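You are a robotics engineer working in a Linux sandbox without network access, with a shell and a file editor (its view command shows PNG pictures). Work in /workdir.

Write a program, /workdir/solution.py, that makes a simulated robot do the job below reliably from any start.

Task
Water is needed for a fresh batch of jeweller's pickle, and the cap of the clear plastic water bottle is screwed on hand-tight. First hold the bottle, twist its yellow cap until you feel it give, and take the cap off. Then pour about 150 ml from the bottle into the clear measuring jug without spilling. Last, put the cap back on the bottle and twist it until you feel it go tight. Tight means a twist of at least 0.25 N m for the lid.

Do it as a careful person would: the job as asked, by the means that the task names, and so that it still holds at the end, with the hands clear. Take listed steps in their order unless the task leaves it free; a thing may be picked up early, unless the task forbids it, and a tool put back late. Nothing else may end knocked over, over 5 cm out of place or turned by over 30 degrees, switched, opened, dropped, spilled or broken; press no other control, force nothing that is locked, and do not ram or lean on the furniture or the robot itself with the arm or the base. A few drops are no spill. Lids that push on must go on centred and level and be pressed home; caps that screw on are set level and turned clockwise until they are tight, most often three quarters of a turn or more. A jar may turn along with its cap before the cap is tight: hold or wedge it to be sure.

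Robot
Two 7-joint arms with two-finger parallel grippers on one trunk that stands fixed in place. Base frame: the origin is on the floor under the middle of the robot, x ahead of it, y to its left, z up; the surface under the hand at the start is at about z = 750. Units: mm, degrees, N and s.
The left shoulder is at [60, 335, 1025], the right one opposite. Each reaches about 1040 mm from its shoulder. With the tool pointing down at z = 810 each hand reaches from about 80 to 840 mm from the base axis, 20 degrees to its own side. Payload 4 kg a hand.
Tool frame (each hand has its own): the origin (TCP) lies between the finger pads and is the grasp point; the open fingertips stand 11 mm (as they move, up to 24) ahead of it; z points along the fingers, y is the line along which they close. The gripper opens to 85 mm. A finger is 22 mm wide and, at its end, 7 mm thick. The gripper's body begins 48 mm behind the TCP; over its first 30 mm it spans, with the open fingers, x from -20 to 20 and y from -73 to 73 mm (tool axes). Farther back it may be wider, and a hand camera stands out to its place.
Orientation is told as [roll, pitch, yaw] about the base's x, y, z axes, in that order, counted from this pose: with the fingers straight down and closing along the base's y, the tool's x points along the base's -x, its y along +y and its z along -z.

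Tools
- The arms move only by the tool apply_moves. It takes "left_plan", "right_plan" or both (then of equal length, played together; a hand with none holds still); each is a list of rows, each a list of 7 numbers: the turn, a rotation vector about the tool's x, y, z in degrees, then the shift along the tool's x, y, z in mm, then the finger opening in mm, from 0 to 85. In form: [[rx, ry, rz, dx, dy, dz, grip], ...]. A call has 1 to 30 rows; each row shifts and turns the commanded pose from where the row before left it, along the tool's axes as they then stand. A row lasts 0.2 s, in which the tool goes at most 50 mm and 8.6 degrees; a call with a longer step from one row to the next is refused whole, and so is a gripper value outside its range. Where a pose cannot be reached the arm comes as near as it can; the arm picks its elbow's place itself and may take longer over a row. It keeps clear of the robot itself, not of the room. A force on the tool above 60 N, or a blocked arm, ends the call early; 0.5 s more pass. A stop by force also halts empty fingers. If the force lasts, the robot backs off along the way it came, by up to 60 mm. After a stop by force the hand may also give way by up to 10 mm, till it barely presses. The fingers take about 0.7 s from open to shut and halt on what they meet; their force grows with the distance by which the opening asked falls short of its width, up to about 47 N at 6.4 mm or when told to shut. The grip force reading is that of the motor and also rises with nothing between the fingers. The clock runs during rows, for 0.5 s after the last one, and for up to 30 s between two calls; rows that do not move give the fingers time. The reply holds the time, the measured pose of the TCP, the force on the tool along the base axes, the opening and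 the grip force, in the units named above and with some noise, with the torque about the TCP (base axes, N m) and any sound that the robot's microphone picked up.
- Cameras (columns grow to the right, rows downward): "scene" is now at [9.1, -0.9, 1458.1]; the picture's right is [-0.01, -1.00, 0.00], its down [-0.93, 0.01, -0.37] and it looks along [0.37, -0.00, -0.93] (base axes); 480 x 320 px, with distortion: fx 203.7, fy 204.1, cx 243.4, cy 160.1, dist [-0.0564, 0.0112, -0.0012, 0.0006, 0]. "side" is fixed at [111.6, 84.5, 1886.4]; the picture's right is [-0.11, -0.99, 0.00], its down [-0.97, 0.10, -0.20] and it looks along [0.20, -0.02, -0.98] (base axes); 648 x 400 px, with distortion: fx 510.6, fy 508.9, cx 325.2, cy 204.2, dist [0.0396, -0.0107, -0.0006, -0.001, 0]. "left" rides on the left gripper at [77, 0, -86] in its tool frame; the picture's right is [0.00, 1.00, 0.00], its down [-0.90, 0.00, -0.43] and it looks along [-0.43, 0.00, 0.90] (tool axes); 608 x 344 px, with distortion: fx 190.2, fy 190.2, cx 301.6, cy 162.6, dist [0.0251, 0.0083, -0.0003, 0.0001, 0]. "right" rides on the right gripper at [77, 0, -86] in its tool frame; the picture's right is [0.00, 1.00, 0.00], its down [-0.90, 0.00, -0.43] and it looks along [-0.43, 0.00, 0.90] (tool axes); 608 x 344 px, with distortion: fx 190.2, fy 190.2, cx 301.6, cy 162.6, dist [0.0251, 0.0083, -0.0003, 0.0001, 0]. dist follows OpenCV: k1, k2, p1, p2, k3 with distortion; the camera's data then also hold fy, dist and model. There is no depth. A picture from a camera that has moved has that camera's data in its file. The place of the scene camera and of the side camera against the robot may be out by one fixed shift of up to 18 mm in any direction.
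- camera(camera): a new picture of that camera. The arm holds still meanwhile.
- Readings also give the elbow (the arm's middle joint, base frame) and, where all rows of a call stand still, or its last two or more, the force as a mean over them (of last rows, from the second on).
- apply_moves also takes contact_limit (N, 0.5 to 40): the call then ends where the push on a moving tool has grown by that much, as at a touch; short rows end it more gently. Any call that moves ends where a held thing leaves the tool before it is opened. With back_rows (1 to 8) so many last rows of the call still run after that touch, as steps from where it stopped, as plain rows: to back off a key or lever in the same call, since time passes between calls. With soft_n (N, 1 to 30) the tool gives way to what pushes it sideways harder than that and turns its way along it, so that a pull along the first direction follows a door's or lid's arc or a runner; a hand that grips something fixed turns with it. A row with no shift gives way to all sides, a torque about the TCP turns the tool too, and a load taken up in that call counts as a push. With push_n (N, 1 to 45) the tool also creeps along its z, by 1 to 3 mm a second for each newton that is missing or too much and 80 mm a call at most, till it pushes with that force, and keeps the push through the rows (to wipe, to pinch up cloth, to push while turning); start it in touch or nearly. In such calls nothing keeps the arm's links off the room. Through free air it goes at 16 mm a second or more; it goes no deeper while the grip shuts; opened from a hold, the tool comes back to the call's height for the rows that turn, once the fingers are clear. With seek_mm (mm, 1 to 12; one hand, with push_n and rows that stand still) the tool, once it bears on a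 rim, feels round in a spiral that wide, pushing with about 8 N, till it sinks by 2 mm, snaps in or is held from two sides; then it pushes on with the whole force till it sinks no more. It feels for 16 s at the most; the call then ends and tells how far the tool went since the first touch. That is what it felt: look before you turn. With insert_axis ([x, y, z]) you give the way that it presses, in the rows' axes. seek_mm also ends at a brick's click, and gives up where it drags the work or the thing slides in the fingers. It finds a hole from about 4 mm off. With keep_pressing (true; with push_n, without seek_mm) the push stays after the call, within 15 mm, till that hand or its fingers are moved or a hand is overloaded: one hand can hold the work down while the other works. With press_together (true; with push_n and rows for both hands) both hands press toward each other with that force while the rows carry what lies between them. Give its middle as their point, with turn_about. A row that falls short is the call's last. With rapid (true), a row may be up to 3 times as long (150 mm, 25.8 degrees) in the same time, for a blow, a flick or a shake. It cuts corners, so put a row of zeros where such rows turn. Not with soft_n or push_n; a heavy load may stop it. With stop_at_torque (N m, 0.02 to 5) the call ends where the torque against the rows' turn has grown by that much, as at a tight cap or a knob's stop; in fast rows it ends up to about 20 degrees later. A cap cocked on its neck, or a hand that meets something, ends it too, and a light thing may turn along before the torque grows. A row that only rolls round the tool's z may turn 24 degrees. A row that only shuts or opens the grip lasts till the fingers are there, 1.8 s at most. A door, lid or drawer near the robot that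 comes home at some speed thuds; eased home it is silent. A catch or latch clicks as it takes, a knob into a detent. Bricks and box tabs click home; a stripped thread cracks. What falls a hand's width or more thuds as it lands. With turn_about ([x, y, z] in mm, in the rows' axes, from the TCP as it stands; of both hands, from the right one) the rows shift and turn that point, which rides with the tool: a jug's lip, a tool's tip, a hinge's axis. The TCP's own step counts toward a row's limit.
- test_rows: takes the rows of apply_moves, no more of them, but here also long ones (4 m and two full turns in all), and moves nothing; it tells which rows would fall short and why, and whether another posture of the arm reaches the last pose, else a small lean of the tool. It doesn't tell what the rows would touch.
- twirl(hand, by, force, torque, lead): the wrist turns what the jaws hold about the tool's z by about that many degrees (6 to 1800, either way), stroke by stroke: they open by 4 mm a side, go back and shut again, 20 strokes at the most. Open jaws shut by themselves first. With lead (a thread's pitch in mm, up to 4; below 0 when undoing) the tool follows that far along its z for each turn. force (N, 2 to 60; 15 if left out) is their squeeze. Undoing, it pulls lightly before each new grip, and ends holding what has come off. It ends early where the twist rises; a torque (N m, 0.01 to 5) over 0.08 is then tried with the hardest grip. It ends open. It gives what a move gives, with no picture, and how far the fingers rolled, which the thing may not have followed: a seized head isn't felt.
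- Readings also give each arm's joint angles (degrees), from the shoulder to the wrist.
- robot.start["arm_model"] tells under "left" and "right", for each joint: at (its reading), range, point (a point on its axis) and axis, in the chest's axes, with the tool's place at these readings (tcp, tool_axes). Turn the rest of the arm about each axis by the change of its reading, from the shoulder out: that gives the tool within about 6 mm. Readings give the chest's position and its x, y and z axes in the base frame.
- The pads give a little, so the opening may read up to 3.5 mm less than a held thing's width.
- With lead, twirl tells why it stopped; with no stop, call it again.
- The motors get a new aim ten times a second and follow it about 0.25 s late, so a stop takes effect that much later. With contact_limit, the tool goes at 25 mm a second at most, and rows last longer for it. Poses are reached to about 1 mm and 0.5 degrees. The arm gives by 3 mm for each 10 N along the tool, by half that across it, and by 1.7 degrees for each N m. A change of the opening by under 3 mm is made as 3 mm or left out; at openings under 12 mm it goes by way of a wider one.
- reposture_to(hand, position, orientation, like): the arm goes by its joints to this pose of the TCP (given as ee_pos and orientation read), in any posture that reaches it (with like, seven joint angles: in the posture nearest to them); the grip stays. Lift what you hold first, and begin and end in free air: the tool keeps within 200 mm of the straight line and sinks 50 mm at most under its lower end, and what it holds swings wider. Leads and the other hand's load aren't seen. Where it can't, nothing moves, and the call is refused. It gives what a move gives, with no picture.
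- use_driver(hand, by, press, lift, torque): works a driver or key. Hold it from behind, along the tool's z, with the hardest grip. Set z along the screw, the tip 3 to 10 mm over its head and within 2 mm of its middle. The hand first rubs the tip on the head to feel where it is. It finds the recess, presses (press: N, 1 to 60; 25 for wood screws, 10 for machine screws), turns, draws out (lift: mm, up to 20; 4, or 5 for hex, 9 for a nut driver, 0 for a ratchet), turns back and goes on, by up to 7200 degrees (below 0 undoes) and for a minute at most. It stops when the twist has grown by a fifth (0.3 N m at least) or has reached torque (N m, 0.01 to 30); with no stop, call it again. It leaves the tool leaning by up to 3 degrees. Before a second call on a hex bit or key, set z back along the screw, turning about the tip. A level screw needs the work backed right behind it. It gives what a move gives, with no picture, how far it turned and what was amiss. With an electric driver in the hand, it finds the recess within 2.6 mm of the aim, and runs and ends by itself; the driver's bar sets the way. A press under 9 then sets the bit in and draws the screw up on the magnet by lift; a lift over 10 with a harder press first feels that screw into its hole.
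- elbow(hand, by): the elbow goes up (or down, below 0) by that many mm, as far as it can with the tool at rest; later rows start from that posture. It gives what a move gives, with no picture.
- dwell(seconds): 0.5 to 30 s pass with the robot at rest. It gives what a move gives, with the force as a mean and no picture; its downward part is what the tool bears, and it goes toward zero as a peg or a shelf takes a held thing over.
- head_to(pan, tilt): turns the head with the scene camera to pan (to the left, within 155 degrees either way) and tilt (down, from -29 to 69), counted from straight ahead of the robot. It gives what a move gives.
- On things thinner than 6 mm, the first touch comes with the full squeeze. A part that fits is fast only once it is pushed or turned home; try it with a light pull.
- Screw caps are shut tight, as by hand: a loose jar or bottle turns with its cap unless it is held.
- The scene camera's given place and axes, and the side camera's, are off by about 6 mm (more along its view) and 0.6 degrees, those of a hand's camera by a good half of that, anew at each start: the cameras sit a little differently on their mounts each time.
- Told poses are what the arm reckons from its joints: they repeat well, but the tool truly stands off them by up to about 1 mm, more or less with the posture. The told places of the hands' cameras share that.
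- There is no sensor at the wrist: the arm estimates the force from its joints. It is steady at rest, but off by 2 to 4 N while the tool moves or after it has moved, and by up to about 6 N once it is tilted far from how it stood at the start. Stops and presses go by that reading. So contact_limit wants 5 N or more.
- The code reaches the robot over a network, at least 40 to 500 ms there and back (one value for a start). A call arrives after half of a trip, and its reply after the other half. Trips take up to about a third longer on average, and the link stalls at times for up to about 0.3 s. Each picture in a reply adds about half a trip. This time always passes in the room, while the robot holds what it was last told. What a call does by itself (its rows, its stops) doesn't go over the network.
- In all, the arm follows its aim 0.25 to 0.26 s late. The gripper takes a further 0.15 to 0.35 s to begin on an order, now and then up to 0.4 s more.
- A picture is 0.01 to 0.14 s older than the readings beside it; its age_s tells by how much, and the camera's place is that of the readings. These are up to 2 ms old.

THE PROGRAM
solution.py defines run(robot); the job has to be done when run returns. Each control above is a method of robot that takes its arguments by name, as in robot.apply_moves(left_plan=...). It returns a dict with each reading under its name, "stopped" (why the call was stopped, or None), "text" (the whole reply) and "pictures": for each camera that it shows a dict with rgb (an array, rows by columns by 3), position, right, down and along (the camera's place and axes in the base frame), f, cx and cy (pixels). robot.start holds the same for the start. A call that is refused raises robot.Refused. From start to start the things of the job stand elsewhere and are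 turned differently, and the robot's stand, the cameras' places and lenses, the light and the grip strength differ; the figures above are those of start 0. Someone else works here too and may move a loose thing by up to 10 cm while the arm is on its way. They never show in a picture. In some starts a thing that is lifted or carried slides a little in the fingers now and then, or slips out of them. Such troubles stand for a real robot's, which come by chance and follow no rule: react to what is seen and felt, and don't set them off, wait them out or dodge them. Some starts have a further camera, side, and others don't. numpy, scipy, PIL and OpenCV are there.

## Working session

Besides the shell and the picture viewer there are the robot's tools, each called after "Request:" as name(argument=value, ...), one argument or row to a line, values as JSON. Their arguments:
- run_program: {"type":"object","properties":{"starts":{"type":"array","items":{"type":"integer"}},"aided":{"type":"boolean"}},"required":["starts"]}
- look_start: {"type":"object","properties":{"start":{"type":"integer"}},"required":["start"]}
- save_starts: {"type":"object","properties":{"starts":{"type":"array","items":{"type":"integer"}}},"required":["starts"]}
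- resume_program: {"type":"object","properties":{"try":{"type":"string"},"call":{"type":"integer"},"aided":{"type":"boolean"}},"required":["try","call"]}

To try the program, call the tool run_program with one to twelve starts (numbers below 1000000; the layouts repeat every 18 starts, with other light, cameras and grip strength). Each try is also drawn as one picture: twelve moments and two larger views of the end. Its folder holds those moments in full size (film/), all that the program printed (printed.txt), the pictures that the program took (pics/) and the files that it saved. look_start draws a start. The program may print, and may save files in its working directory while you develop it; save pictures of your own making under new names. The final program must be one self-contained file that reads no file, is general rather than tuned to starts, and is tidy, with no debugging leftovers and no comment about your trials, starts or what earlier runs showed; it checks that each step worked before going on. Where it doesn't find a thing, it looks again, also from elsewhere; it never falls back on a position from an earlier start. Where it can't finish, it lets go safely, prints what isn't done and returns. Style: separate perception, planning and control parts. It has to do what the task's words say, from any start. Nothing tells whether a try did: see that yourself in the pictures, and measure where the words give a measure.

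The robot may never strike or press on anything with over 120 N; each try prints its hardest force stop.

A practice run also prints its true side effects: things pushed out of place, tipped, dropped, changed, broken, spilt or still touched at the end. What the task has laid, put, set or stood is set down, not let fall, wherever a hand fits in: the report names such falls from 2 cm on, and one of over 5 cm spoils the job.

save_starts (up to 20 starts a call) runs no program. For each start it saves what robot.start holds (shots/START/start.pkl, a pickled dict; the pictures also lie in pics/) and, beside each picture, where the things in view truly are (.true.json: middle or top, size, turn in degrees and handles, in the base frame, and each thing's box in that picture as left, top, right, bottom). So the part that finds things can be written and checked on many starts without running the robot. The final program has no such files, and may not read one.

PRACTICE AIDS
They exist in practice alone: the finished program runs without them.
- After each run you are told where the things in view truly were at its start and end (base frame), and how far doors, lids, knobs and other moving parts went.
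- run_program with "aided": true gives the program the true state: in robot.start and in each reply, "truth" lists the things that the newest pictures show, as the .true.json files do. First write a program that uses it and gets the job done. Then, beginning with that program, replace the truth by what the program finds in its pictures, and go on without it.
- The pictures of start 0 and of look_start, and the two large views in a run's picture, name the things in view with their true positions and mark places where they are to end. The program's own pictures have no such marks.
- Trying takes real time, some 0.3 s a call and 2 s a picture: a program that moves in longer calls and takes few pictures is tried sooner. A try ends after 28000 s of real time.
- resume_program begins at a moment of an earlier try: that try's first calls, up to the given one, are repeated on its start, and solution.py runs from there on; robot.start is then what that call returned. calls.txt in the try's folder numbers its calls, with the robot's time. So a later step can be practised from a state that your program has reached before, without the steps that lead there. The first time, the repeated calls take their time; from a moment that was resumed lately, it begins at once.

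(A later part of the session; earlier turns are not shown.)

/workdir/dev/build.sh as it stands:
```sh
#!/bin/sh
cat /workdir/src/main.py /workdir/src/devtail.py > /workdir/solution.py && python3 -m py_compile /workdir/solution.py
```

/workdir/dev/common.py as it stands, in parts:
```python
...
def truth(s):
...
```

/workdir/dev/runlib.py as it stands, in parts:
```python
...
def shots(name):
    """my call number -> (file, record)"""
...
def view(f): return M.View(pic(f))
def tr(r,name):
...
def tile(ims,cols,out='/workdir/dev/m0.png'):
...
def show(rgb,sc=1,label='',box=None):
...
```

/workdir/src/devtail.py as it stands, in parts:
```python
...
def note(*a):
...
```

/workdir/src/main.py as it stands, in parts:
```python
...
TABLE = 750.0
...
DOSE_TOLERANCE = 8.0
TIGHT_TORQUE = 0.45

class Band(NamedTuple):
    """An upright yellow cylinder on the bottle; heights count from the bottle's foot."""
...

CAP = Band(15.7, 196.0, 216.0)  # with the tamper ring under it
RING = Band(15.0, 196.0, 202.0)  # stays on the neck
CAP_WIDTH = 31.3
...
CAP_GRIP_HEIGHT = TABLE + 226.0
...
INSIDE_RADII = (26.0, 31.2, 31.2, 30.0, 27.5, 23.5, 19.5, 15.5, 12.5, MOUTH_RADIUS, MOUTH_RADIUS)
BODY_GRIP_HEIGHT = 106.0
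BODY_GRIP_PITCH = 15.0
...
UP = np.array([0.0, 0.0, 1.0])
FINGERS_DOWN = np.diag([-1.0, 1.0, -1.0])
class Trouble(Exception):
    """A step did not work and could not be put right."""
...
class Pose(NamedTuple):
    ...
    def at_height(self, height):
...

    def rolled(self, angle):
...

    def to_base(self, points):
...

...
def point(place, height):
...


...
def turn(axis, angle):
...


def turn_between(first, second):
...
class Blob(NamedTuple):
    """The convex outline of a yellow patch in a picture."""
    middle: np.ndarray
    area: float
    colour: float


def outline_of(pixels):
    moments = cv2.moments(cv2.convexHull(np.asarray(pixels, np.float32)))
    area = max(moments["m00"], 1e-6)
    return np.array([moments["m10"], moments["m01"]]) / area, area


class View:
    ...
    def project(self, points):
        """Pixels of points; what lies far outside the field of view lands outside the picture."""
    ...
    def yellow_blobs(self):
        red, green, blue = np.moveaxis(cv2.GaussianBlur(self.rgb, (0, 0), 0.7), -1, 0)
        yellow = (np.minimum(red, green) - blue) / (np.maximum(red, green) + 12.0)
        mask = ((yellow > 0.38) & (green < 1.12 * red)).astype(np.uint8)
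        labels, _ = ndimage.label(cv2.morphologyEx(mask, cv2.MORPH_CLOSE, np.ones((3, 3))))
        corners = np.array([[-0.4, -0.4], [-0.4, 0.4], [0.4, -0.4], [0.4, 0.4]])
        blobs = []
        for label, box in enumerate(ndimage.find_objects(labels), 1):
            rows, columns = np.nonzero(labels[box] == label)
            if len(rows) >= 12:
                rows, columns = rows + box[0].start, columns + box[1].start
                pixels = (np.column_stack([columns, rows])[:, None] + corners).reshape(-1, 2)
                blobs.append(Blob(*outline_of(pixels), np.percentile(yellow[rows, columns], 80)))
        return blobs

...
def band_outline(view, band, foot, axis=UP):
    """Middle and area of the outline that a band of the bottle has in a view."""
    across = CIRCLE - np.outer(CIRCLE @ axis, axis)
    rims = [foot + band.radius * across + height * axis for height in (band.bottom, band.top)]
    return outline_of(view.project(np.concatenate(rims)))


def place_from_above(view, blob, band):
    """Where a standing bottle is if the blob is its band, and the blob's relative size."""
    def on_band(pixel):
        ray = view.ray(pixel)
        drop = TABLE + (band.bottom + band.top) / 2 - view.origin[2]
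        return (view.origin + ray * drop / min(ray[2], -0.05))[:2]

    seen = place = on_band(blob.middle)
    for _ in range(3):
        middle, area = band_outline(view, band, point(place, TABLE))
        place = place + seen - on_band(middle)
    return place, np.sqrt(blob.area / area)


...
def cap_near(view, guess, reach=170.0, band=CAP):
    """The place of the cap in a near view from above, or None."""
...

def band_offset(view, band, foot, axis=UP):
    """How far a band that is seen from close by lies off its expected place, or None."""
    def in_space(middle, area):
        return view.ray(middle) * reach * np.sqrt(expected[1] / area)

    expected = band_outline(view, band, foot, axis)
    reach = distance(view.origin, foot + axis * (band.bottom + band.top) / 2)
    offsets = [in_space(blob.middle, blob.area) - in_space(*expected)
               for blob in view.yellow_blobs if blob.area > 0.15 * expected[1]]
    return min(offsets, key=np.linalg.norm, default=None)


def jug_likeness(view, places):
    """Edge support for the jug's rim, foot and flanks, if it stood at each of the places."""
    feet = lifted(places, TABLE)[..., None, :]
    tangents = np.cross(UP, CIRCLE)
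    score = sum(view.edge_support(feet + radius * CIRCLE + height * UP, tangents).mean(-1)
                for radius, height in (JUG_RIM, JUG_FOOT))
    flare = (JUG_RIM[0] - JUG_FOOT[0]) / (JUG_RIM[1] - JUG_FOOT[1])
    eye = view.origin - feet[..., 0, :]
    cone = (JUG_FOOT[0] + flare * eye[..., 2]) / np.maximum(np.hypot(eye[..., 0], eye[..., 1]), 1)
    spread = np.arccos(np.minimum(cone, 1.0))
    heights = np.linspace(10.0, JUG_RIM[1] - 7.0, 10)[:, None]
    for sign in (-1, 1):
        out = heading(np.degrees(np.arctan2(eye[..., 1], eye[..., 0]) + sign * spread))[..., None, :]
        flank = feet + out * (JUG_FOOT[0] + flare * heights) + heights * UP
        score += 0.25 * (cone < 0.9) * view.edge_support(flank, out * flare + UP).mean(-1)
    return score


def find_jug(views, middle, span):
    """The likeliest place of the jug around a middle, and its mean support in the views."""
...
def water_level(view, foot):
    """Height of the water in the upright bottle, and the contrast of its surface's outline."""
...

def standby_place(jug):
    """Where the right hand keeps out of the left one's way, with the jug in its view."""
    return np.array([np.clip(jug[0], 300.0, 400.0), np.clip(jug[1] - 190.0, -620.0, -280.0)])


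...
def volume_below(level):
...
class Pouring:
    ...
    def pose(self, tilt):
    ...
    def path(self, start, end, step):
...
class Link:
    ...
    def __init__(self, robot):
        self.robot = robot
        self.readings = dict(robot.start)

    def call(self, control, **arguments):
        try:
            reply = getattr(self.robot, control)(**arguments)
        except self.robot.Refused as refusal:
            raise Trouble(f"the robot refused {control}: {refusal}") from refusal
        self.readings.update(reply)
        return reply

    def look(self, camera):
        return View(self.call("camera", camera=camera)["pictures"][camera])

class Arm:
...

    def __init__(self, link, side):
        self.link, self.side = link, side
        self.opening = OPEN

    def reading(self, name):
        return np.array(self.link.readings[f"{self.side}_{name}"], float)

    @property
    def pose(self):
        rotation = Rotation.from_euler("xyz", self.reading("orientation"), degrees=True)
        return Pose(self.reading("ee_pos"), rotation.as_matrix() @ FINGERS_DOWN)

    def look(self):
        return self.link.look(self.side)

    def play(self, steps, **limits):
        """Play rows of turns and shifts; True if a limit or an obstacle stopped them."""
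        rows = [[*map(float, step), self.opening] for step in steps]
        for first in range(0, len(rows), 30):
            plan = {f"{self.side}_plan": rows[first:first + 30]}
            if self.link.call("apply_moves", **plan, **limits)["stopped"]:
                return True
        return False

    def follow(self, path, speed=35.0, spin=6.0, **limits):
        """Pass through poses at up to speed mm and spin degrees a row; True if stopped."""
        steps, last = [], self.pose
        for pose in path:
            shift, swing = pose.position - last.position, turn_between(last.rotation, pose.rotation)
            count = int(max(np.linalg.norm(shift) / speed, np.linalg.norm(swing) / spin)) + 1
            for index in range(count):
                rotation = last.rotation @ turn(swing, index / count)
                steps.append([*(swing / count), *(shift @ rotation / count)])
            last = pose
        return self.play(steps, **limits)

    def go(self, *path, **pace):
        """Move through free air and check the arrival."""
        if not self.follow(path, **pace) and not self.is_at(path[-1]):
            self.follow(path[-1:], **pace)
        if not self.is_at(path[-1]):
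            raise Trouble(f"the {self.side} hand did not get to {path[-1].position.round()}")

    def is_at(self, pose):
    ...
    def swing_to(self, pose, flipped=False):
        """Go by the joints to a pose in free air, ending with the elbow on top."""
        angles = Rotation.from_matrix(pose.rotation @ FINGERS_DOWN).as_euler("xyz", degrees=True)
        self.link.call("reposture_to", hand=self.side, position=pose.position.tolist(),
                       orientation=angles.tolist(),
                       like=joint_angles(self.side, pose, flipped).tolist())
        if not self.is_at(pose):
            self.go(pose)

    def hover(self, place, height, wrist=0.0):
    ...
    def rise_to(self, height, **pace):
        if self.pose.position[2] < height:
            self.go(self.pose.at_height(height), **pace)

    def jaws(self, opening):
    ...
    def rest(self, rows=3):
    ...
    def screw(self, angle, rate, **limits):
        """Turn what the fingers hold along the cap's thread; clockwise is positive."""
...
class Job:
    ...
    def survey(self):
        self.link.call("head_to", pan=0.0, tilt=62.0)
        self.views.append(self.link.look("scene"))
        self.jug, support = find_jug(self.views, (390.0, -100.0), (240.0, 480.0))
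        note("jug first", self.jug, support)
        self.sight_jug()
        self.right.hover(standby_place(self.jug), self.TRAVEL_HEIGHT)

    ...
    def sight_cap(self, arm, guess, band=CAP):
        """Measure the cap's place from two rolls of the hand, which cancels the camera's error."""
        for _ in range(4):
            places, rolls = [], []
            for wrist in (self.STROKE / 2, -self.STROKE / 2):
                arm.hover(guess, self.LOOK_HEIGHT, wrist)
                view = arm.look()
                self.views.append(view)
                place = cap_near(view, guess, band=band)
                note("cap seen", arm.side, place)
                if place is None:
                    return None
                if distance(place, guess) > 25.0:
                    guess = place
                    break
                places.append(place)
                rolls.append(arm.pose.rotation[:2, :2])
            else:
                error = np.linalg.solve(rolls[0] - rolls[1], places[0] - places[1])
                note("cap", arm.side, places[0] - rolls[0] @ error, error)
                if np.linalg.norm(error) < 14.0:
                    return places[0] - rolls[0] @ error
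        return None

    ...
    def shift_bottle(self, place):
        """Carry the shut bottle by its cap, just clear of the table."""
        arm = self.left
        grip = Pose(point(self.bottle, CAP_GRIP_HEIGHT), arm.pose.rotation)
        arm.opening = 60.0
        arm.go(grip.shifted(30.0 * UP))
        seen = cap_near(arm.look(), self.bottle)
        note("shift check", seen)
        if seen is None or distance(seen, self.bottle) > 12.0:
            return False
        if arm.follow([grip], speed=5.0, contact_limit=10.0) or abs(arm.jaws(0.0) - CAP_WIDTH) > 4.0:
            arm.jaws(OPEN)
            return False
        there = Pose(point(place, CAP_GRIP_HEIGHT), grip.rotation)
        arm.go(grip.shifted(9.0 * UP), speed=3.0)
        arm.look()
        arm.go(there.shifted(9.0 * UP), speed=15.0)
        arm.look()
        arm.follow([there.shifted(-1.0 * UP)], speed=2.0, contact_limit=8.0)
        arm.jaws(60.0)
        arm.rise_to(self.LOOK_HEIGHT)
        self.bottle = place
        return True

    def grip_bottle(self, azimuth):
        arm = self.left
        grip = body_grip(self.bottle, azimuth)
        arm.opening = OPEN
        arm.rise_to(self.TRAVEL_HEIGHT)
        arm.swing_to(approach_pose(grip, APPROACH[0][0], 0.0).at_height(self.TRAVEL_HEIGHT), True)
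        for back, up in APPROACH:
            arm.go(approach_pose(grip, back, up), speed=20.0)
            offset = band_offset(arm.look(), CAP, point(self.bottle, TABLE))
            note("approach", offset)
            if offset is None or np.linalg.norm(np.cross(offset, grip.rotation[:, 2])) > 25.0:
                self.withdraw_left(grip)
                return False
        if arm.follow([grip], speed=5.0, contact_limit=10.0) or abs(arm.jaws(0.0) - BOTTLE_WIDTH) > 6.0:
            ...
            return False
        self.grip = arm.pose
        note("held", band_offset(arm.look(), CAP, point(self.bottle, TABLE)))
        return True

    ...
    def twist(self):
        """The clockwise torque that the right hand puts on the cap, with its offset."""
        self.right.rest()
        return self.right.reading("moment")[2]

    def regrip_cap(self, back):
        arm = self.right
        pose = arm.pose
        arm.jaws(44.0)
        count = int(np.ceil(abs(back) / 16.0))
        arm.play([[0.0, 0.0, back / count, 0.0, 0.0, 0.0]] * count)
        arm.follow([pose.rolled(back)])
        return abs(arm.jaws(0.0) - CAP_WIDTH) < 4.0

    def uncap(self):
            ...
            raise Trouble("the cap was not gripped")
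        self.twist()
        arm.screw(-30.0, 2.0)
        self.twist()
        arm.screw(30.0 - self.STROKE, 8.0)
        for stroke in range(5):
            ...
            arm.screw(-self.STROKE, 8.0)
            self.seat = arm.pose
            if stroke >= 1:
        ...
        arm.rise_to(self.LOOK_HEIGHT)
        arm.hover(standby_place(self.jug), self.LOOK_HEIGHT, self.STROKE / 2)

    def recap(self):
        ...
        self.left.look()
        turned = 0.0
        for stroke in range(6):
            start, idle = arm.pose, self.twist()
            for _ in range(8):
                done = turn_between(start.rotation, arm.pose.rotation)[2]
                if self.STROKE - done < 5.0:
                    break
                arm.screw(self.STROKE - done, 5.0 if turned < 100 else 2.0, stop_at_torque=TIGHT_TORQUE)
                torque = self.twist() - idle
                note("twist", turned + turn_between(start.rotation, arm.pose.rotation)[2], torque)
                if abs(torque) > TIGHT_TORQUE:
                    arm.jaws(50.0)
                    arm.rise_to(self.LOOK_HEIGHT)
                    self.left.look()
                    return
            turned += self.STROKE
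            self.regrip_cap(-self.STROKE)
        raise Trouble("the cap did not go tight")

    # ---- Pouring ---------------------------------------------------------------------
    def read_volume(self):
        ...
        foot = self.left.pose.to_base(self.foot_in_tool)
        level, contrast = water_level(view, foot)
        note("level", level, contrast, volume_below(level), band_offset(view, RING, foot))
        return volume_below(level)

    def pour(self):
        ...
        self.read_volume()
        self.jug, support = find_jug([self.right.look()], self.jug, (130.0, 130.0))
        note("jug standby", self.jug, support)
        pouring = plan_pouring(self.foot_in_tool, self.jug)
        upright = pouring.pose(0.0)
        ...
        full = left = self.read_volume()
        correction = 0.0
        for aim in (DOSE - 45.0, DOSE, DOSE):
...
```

View /workdir/dev/m0.png

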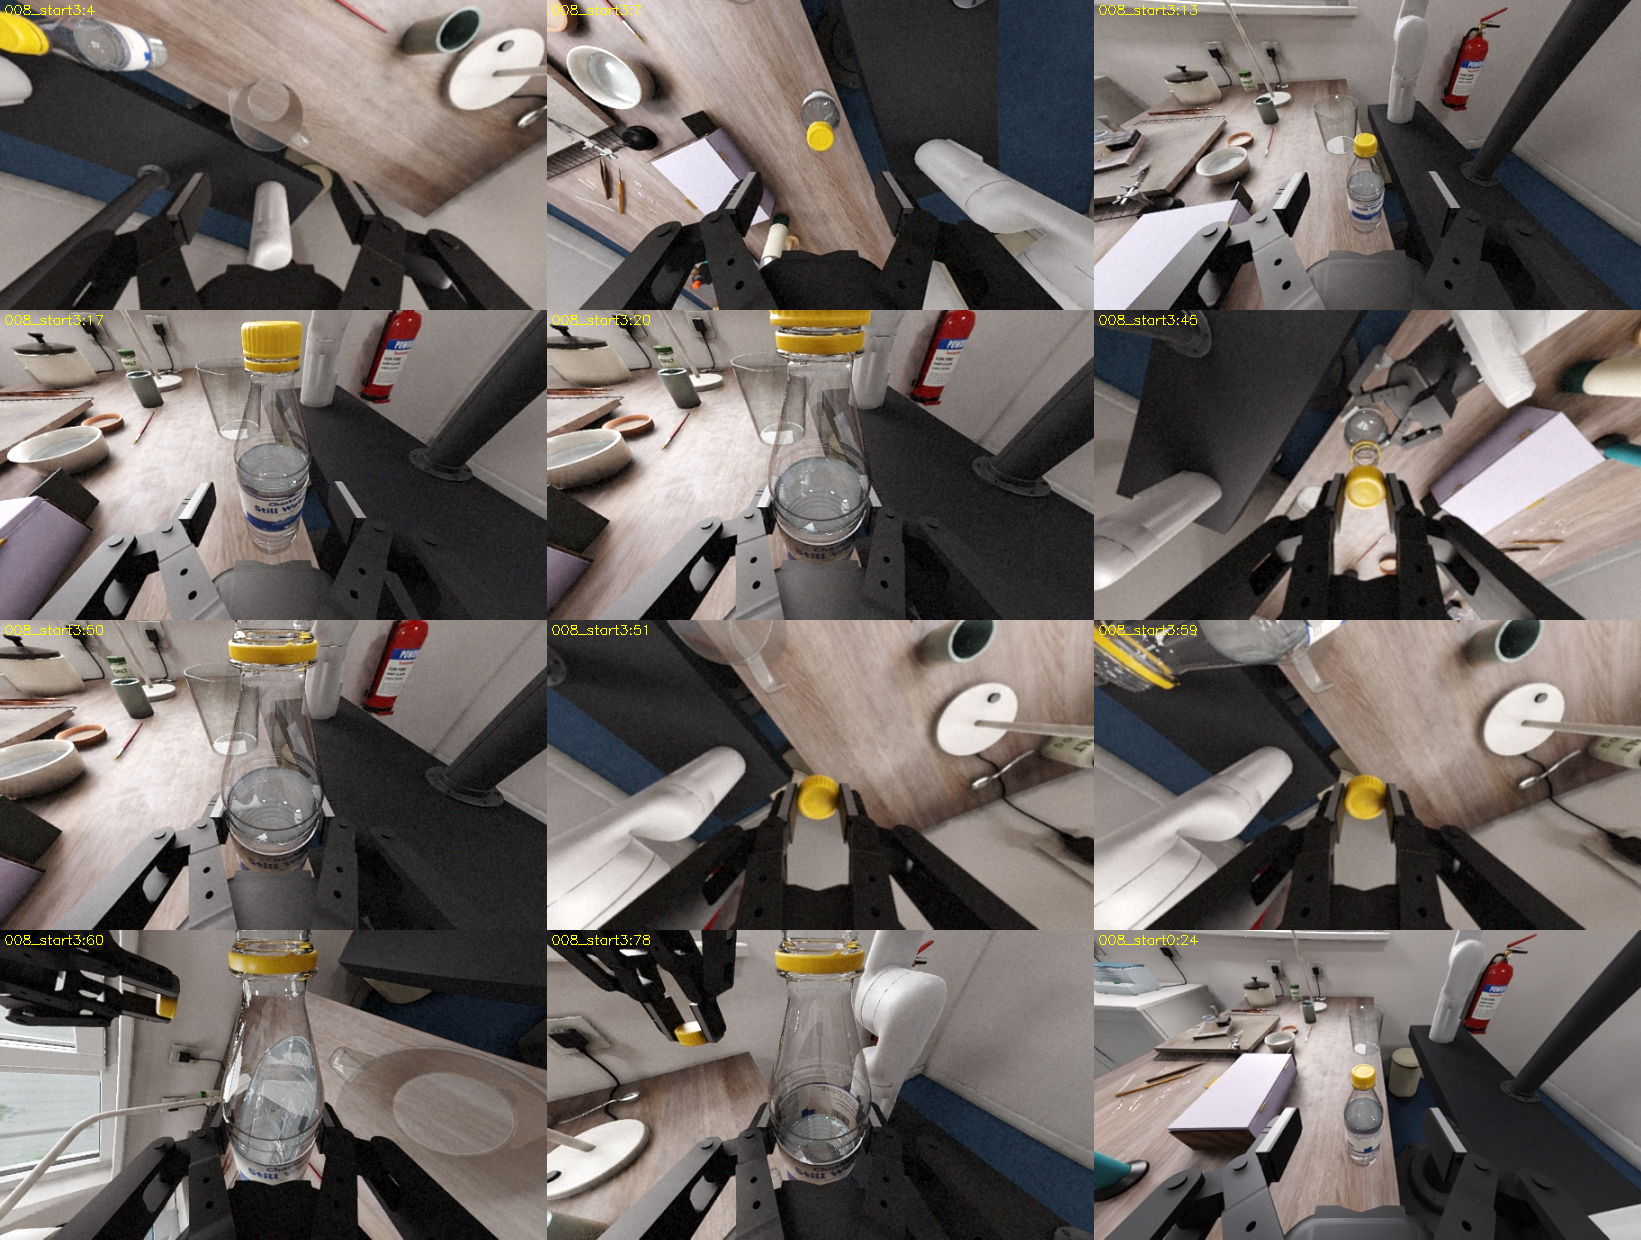

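```bash
cd /workdir/dev; cat > t2.py <<'E'
from runlib import *
ims=[]
S=shots('008_start3'); S0=shots('008_start0')
for SS,n in((S,13),(S,15),(S,17),(S,20),(S,50),(S,91),(S,125),(S0,24)):
    f,r=SS[n]; v=view(f); c,_=tr(r,'bottle'); b=c[:2]; sc=7
    Rr,Z=np.meshgrid(np.arange(-26,26,1/sc),np.arange(226,176,-1/sc)+750)
    d=v.origin[:2]-b; u=d/np.linalg.norm(d); w=np.array([-u[1],u[0]])
    dep=np.sqrt(np.maximum(15.5**2-Rr**2,0))
    X=np.dstack([b[0]+Rr*w[0]+dep*u[0],b[1]+Rr*w[1]+dep*u[1],Z]); uv=v.project(X).astype(np.float32)
    im=show(cv2.remap(v.rgb,uv[...,0],uv[...,1],cv2.INTER_CUBIC),1,str(n))
    for k in range(180,226,5):
        y=int((226-k)*sc); cv2.line(im,(0,y),(24,y),(255,0,0),1); cv2.putText(im,str(k),(0,y-2),0,.35,(255,255,0),1)
        for q in(-15,0,15): cv2.circle(im,(int((q+26)*sc),y),1,(255,0,0),-1)
    ims.append(im)
    print(n,np.round(v.origin),[(np.round(bl.middle),round(bl.area),round(float(bl.colour),2)) for bl in v.yellow_blobs if bl.area>80])
tile(ims,4)
E
python3 t2.py; python3 -c "
from common import *
t=truth(3); print(t['lid'],t['water bottle'])"
```

```text
13 [ 304.  245. 1101.] [(array([302., 161.]), 627, 0.62)]
15 [ 298.  210. 1026.] [(array([303., 118.]), 1258, 0.61)]
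17 [291. 176. 967.] [(array([303.,  41.]), 3289, 0.58)]
20 [284. 138. 952.] [(array([303.,   9.]), 2018, 0.57), (array([306.,  36.]), 1984, 0.56)]
50 [284. 138. 952.] [(array([305.,  36.]), 1928, 0.57)]
91 [283. 138. 952.] [(array([305.,  36.]), 1927, 0.53)]
125 [286. 136. 953.] [(array([302.,   8.]), 1937, 0.56), (array([305.,  36.]), 2049, 0.56)]
24 [ 392.  360. 1103.] [(array([299., 167.]), 425, 0.57)]
{'name': 'lid', 'centre': [274.0, 76.0, 960.0], 'size': [32.0, 32.0, 13.0], 'yaw': -170.0, 'tilt': 0, 'foot_top_z': [953.0, 966.0], 'box': [251, 222, 269, 242]} {'name': 'water bottle', 'centre': [274.0, 76.0, 856.0], 'size': [64.0, 64.0, 213.0], 'yaw': -170.0, 'tilt': 0, 'foot_top_z': [750.0, 963.0], 'box': [248, 227, 288, 275]}
```

View /workdir/dev/m0.png

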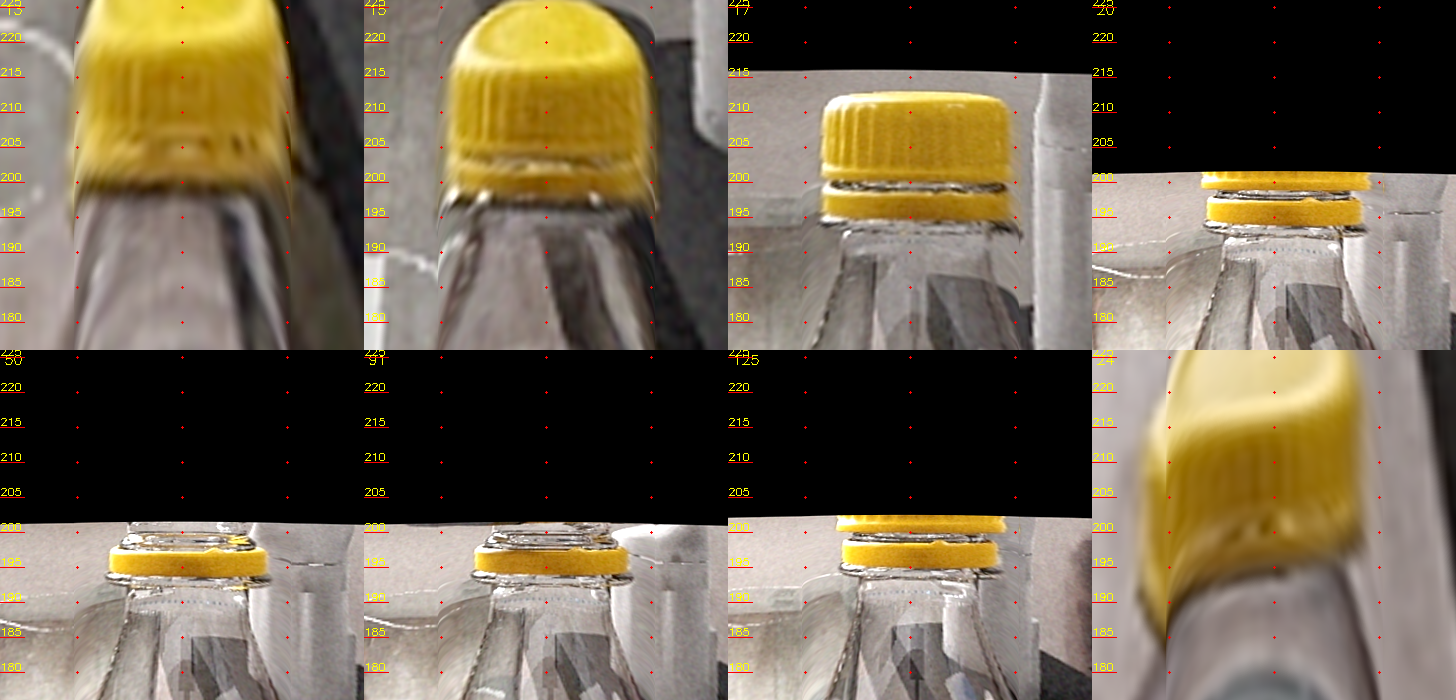

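```bash
cd /workdir/src; python3 - <<'E'
s=open('main.py').read()
def rep(a,b,n=1):
    global s
    assert s.count(a)>=1,a
    s=s.replace(a,b)
rep("TIGHT_TORQUE = 0.45","TIGHT_TORQUE = 0.6")
rep("CAP = Band(15.7, 196.0, 216.0)","CAP = Band(15.5, 198.0, 215.5)")
rep("RING = Band(15.0, 196.0, 202.0)","RING = Band(15.0, 197.5, 202.0)")
rep("BODY_GRIP_HEIGHT = 106.0","BODY_GRIP_HEIGHT = 114.0")
rep('''    area: float
    colour: float
''','''    area: float
    width: float
    colour: float = 1.0
''')
rep('''    return np.array([moments["m10"], moments["m01"]]) / area, area
''','''    return Blob(np.array([moments["m10"], moments["m01"]]) / area, area, np.ptp(pixels[:, 0]))
''')
rep("blobs.append(Blob(*outline_of(pixels), np.percentile(yellow[rows, columns], 80)))","colour = np.percentile(yellow[rows, columns], 80)\n                blobs.append(outline_of(pixels)._replace(colour=colour))")
rep('''"""Middle and area of the outline that a band of the bottle has in a view."""''','''"""The outline that a band of the bottle has in a view."""''')
rep('''        middle, area = band_outline(view, band, point(place, TABLE))
        place = place + seen - on_band(middle)
    return place, np.sqrt(blob.area / area)''','''        expected = band_outline(view, band, point(place, TABLE))
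        place = place + seen - on_band(expected.middle)
    return place, np.sqrt(blob.area / expected.area)''')
i=s.index('def band_offset'); j=s.index('def jug_likeness')
s=s[:i]+'''def band_offset(view, band, foot, axis=UP):
    """How far a band that the left camera sees from its side lies off its place, or None."""
    def misfit(offset, blob):
        expected = band_outline(view, band, foot + offset, axis)
        return [*(expected.middle - blob.middle), expected.width - blob.width]

    width = band_outline(view, band, foot, axis).width
    fits = [optimize.least_squares(misfit, np.ones(3), diff_step=0.02, args=(blob,), max_nfev=20).x
            for blob in view.yellow_blobs if 0.6 * width < blob.width < 1.5 * width]
    return min(fits, key=np.linalg.norm, default=None)


'''+s[j:]
rep('''def standby_place(jug):
    """Where the right hand keeps out of the left one's way, with the jug in its view."""
    return np.array([np.clip(jug[0], 300.0, 400.0), np.clip(jug[1] - 190.0, -620.0, -280.0)])
''','''def standby_pose(jug):
    """Where the right hand keeps out of the left one's way, with the jug in its view."""
    place = np.clip(jug[0], 280.0, 400.0), np.clip(jug[1] - 190.0, -620.0, -230.0)
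    return Pose(point(place, TABLE + 330.0), FINGERS_DOWN).rolled(180.0)
''')
rep("self.right.hover(standby_place(self.jug), self.TRAVEL_HEIGHT)","self.right.swing_to(standby_pose(self.jug))")
rep("arm.hover(standby_place(self.jug), self.LOOK_HEIGHT, self.STROKE / 2)","arm.swing_to(standby_pose(self.jug))")
# commanded pose tracking
rep('''        self.readings = dict(robot.start)

''','''        self.readings = dict(robot.start)
        self.aims = {}  # the commanded poses, where they are known to differ from the measured ones

''')
rep('''        self.readings.update(reply)
        return reply
''','''        self.readings.update(reply)
        if reply.get("stopped") or "push_n" in arguments:
            self.aims.clear()
        return reply
''')
rep('''    def look(self):
        return self.link.look(self.side)
''','''    @property
    def aim(self):
        return self.link.aims.get(self.side) or self.pose

    def look(self):
        return self.link.look(self.side)
''')
rep('''        rows = [[*map(float, step), self.opening] for step in steps]
''','''        aim = self.aim
        for step in np.array(steps, float):
            aim = Pose(aim.to_base(step[3:]), aim.rotation @ turn(step[:3], 1.0))
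        self.link.aims[self.side] = aim
        rows = [[*map(float, step), self.opening] for step in steps]
''')
rep("steps, last = [], self.pose","steps, last = [], self.aim")
rep('''not self.is_at(path[-1]):
            self.follow(path[-1:], **pace)''','''not self.is_at(path[-1]):
            self.link.aims.pop(self.side)
            self.follow(path[-1:], **pace)''')
rep('''        if not self.is_at(pose):
            self.go(pose)
''','''        self.link.aims[self.side] = pose
        if not self.is_at(pose):
            self.link.aims.pop(self.side)
            self.go(pose)
''')
rep("self.go(self.pose.at_height(height), **pace)","self.go(self.aim.at_height(height), **pace)")
rep("grip = Pose(point(self.bottle, CAP_GRIP_HEIGHT), arm.pose.rotation)","grip = Pose(point(self.bottle, CAP_GRIP_HEIGHT), arm.aim.rotation)")
rep("self.seat = arm.pose","self.seat = arm.aim")
rep("self.grip = arm.pose","self.grip = grip")
rep('''            offset = band_offset(arm.look(), CAP, point(self.bottle, TABLE))
            note("approach", offset)
            if offset is None or np.linalg.norm(np.cross(offset, grip.rotation[:, 2])) > 25.0:
''','''            view = arm.look()
            offset = band_offset(view, CAP, point(self.bottle, TABLE))
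            if up > 50.0:
                seen = cap_near(view, self.bottle)
                offset = None if seen is None else point(seen - self.bottle, 0.0)
            note("approach", offset, None if offset is None else offset @ grip.rotation)
            if offset is None or abs(offset @ grip.rotation[:, 1]) > 12.0 or np.linalg.norm(offset) > 28.0:
''')
rep('''        self.right.rest()
        return self.right.reading("moment")[2]
''','''        return (self.right.reading("moment")[2] - self.left.reading("moment")[2]) / 2
''')
rep('''        pose = arm.pose
        arm.jaws(44.0)''','''        arm.jaws(44.0)''')
rep('''        arm.follow([pose.rolled(back)])
''','')
rep('''        arm.follow([grip], speed=5.0, contact_limit=10.0)
        arm.follow([grip])
''','''        arm.follow([grip], speed=5.0, contact_limit=10.0)
''')
rep('''        self.twist()
        arm.screw(-30.0, 2.0)
        self.twist()
''','''        arm.screw(-30.0, 2.0)
''')
i=s.index('        turned = 0.0\n'); j=s.index('        raise Trouble("the cap did not go tight")')
s=s[:i]+'''        for stroke in range(6):
            start, idle = arm.aim, self.twist()
            stopped = arm.screw(self.STROKE, 4.0, stop_at_torque=0.4)
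            while True:
                done = turn_between(start.rotation, arm.aim.rotation)[2]
                torque = self.twist() - idle
                note("twist", stroke * self.STROKE + done, torque)
                if torque > TIGHT_TORQUE:
                    arm.jaws(50.0)
                    note("released", self.twist() - idle)
                    arm.rise_to(self.LOOK_HEIGHT)
                    self.left.look()
                    return
                if done > self.STROKE + 25.0 or (done > self.STROKE - 1.0 and torque < 0.2):
                    break
                arm.screw(3.0, 3.0)
            self.regrip_cap(-done)
'''+s[j:]
rep('''        level, contrast = water_level(view, foot)
        note("level", level, contrast, volume_below(level), band_offset(view, RING, foot))
''','''        offset = band_offset(view, RING, foot)
        level, contrast = water_level(view, foot + (0.0 if offset is None else offset))
        note("level", level, contrast, volume_below(level), offset if offset is None else offset @ view.axes.T, "raw", water_level(view, foot)[0])
''')
rep('''        self.jug, support = find_jug([self.right.look()], self.jug, (130.0, 130.0))
        note("jug standby", self.jug, support)
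''','''        views = [self.right.look(), self.link.look("scene")]
        self.jug, support = find_jug(views, self.jug, (130.0, 130.0))
        note("jug standby", self.jug, support, [find_jug([view], self.jug, (130.0, 130.0)) for view in views])
''')
rep("correction = 0.0","correction = 1.5")
open('main.py','w').write(s)
E
../dev/build.sh
```

```text
(no output)
```

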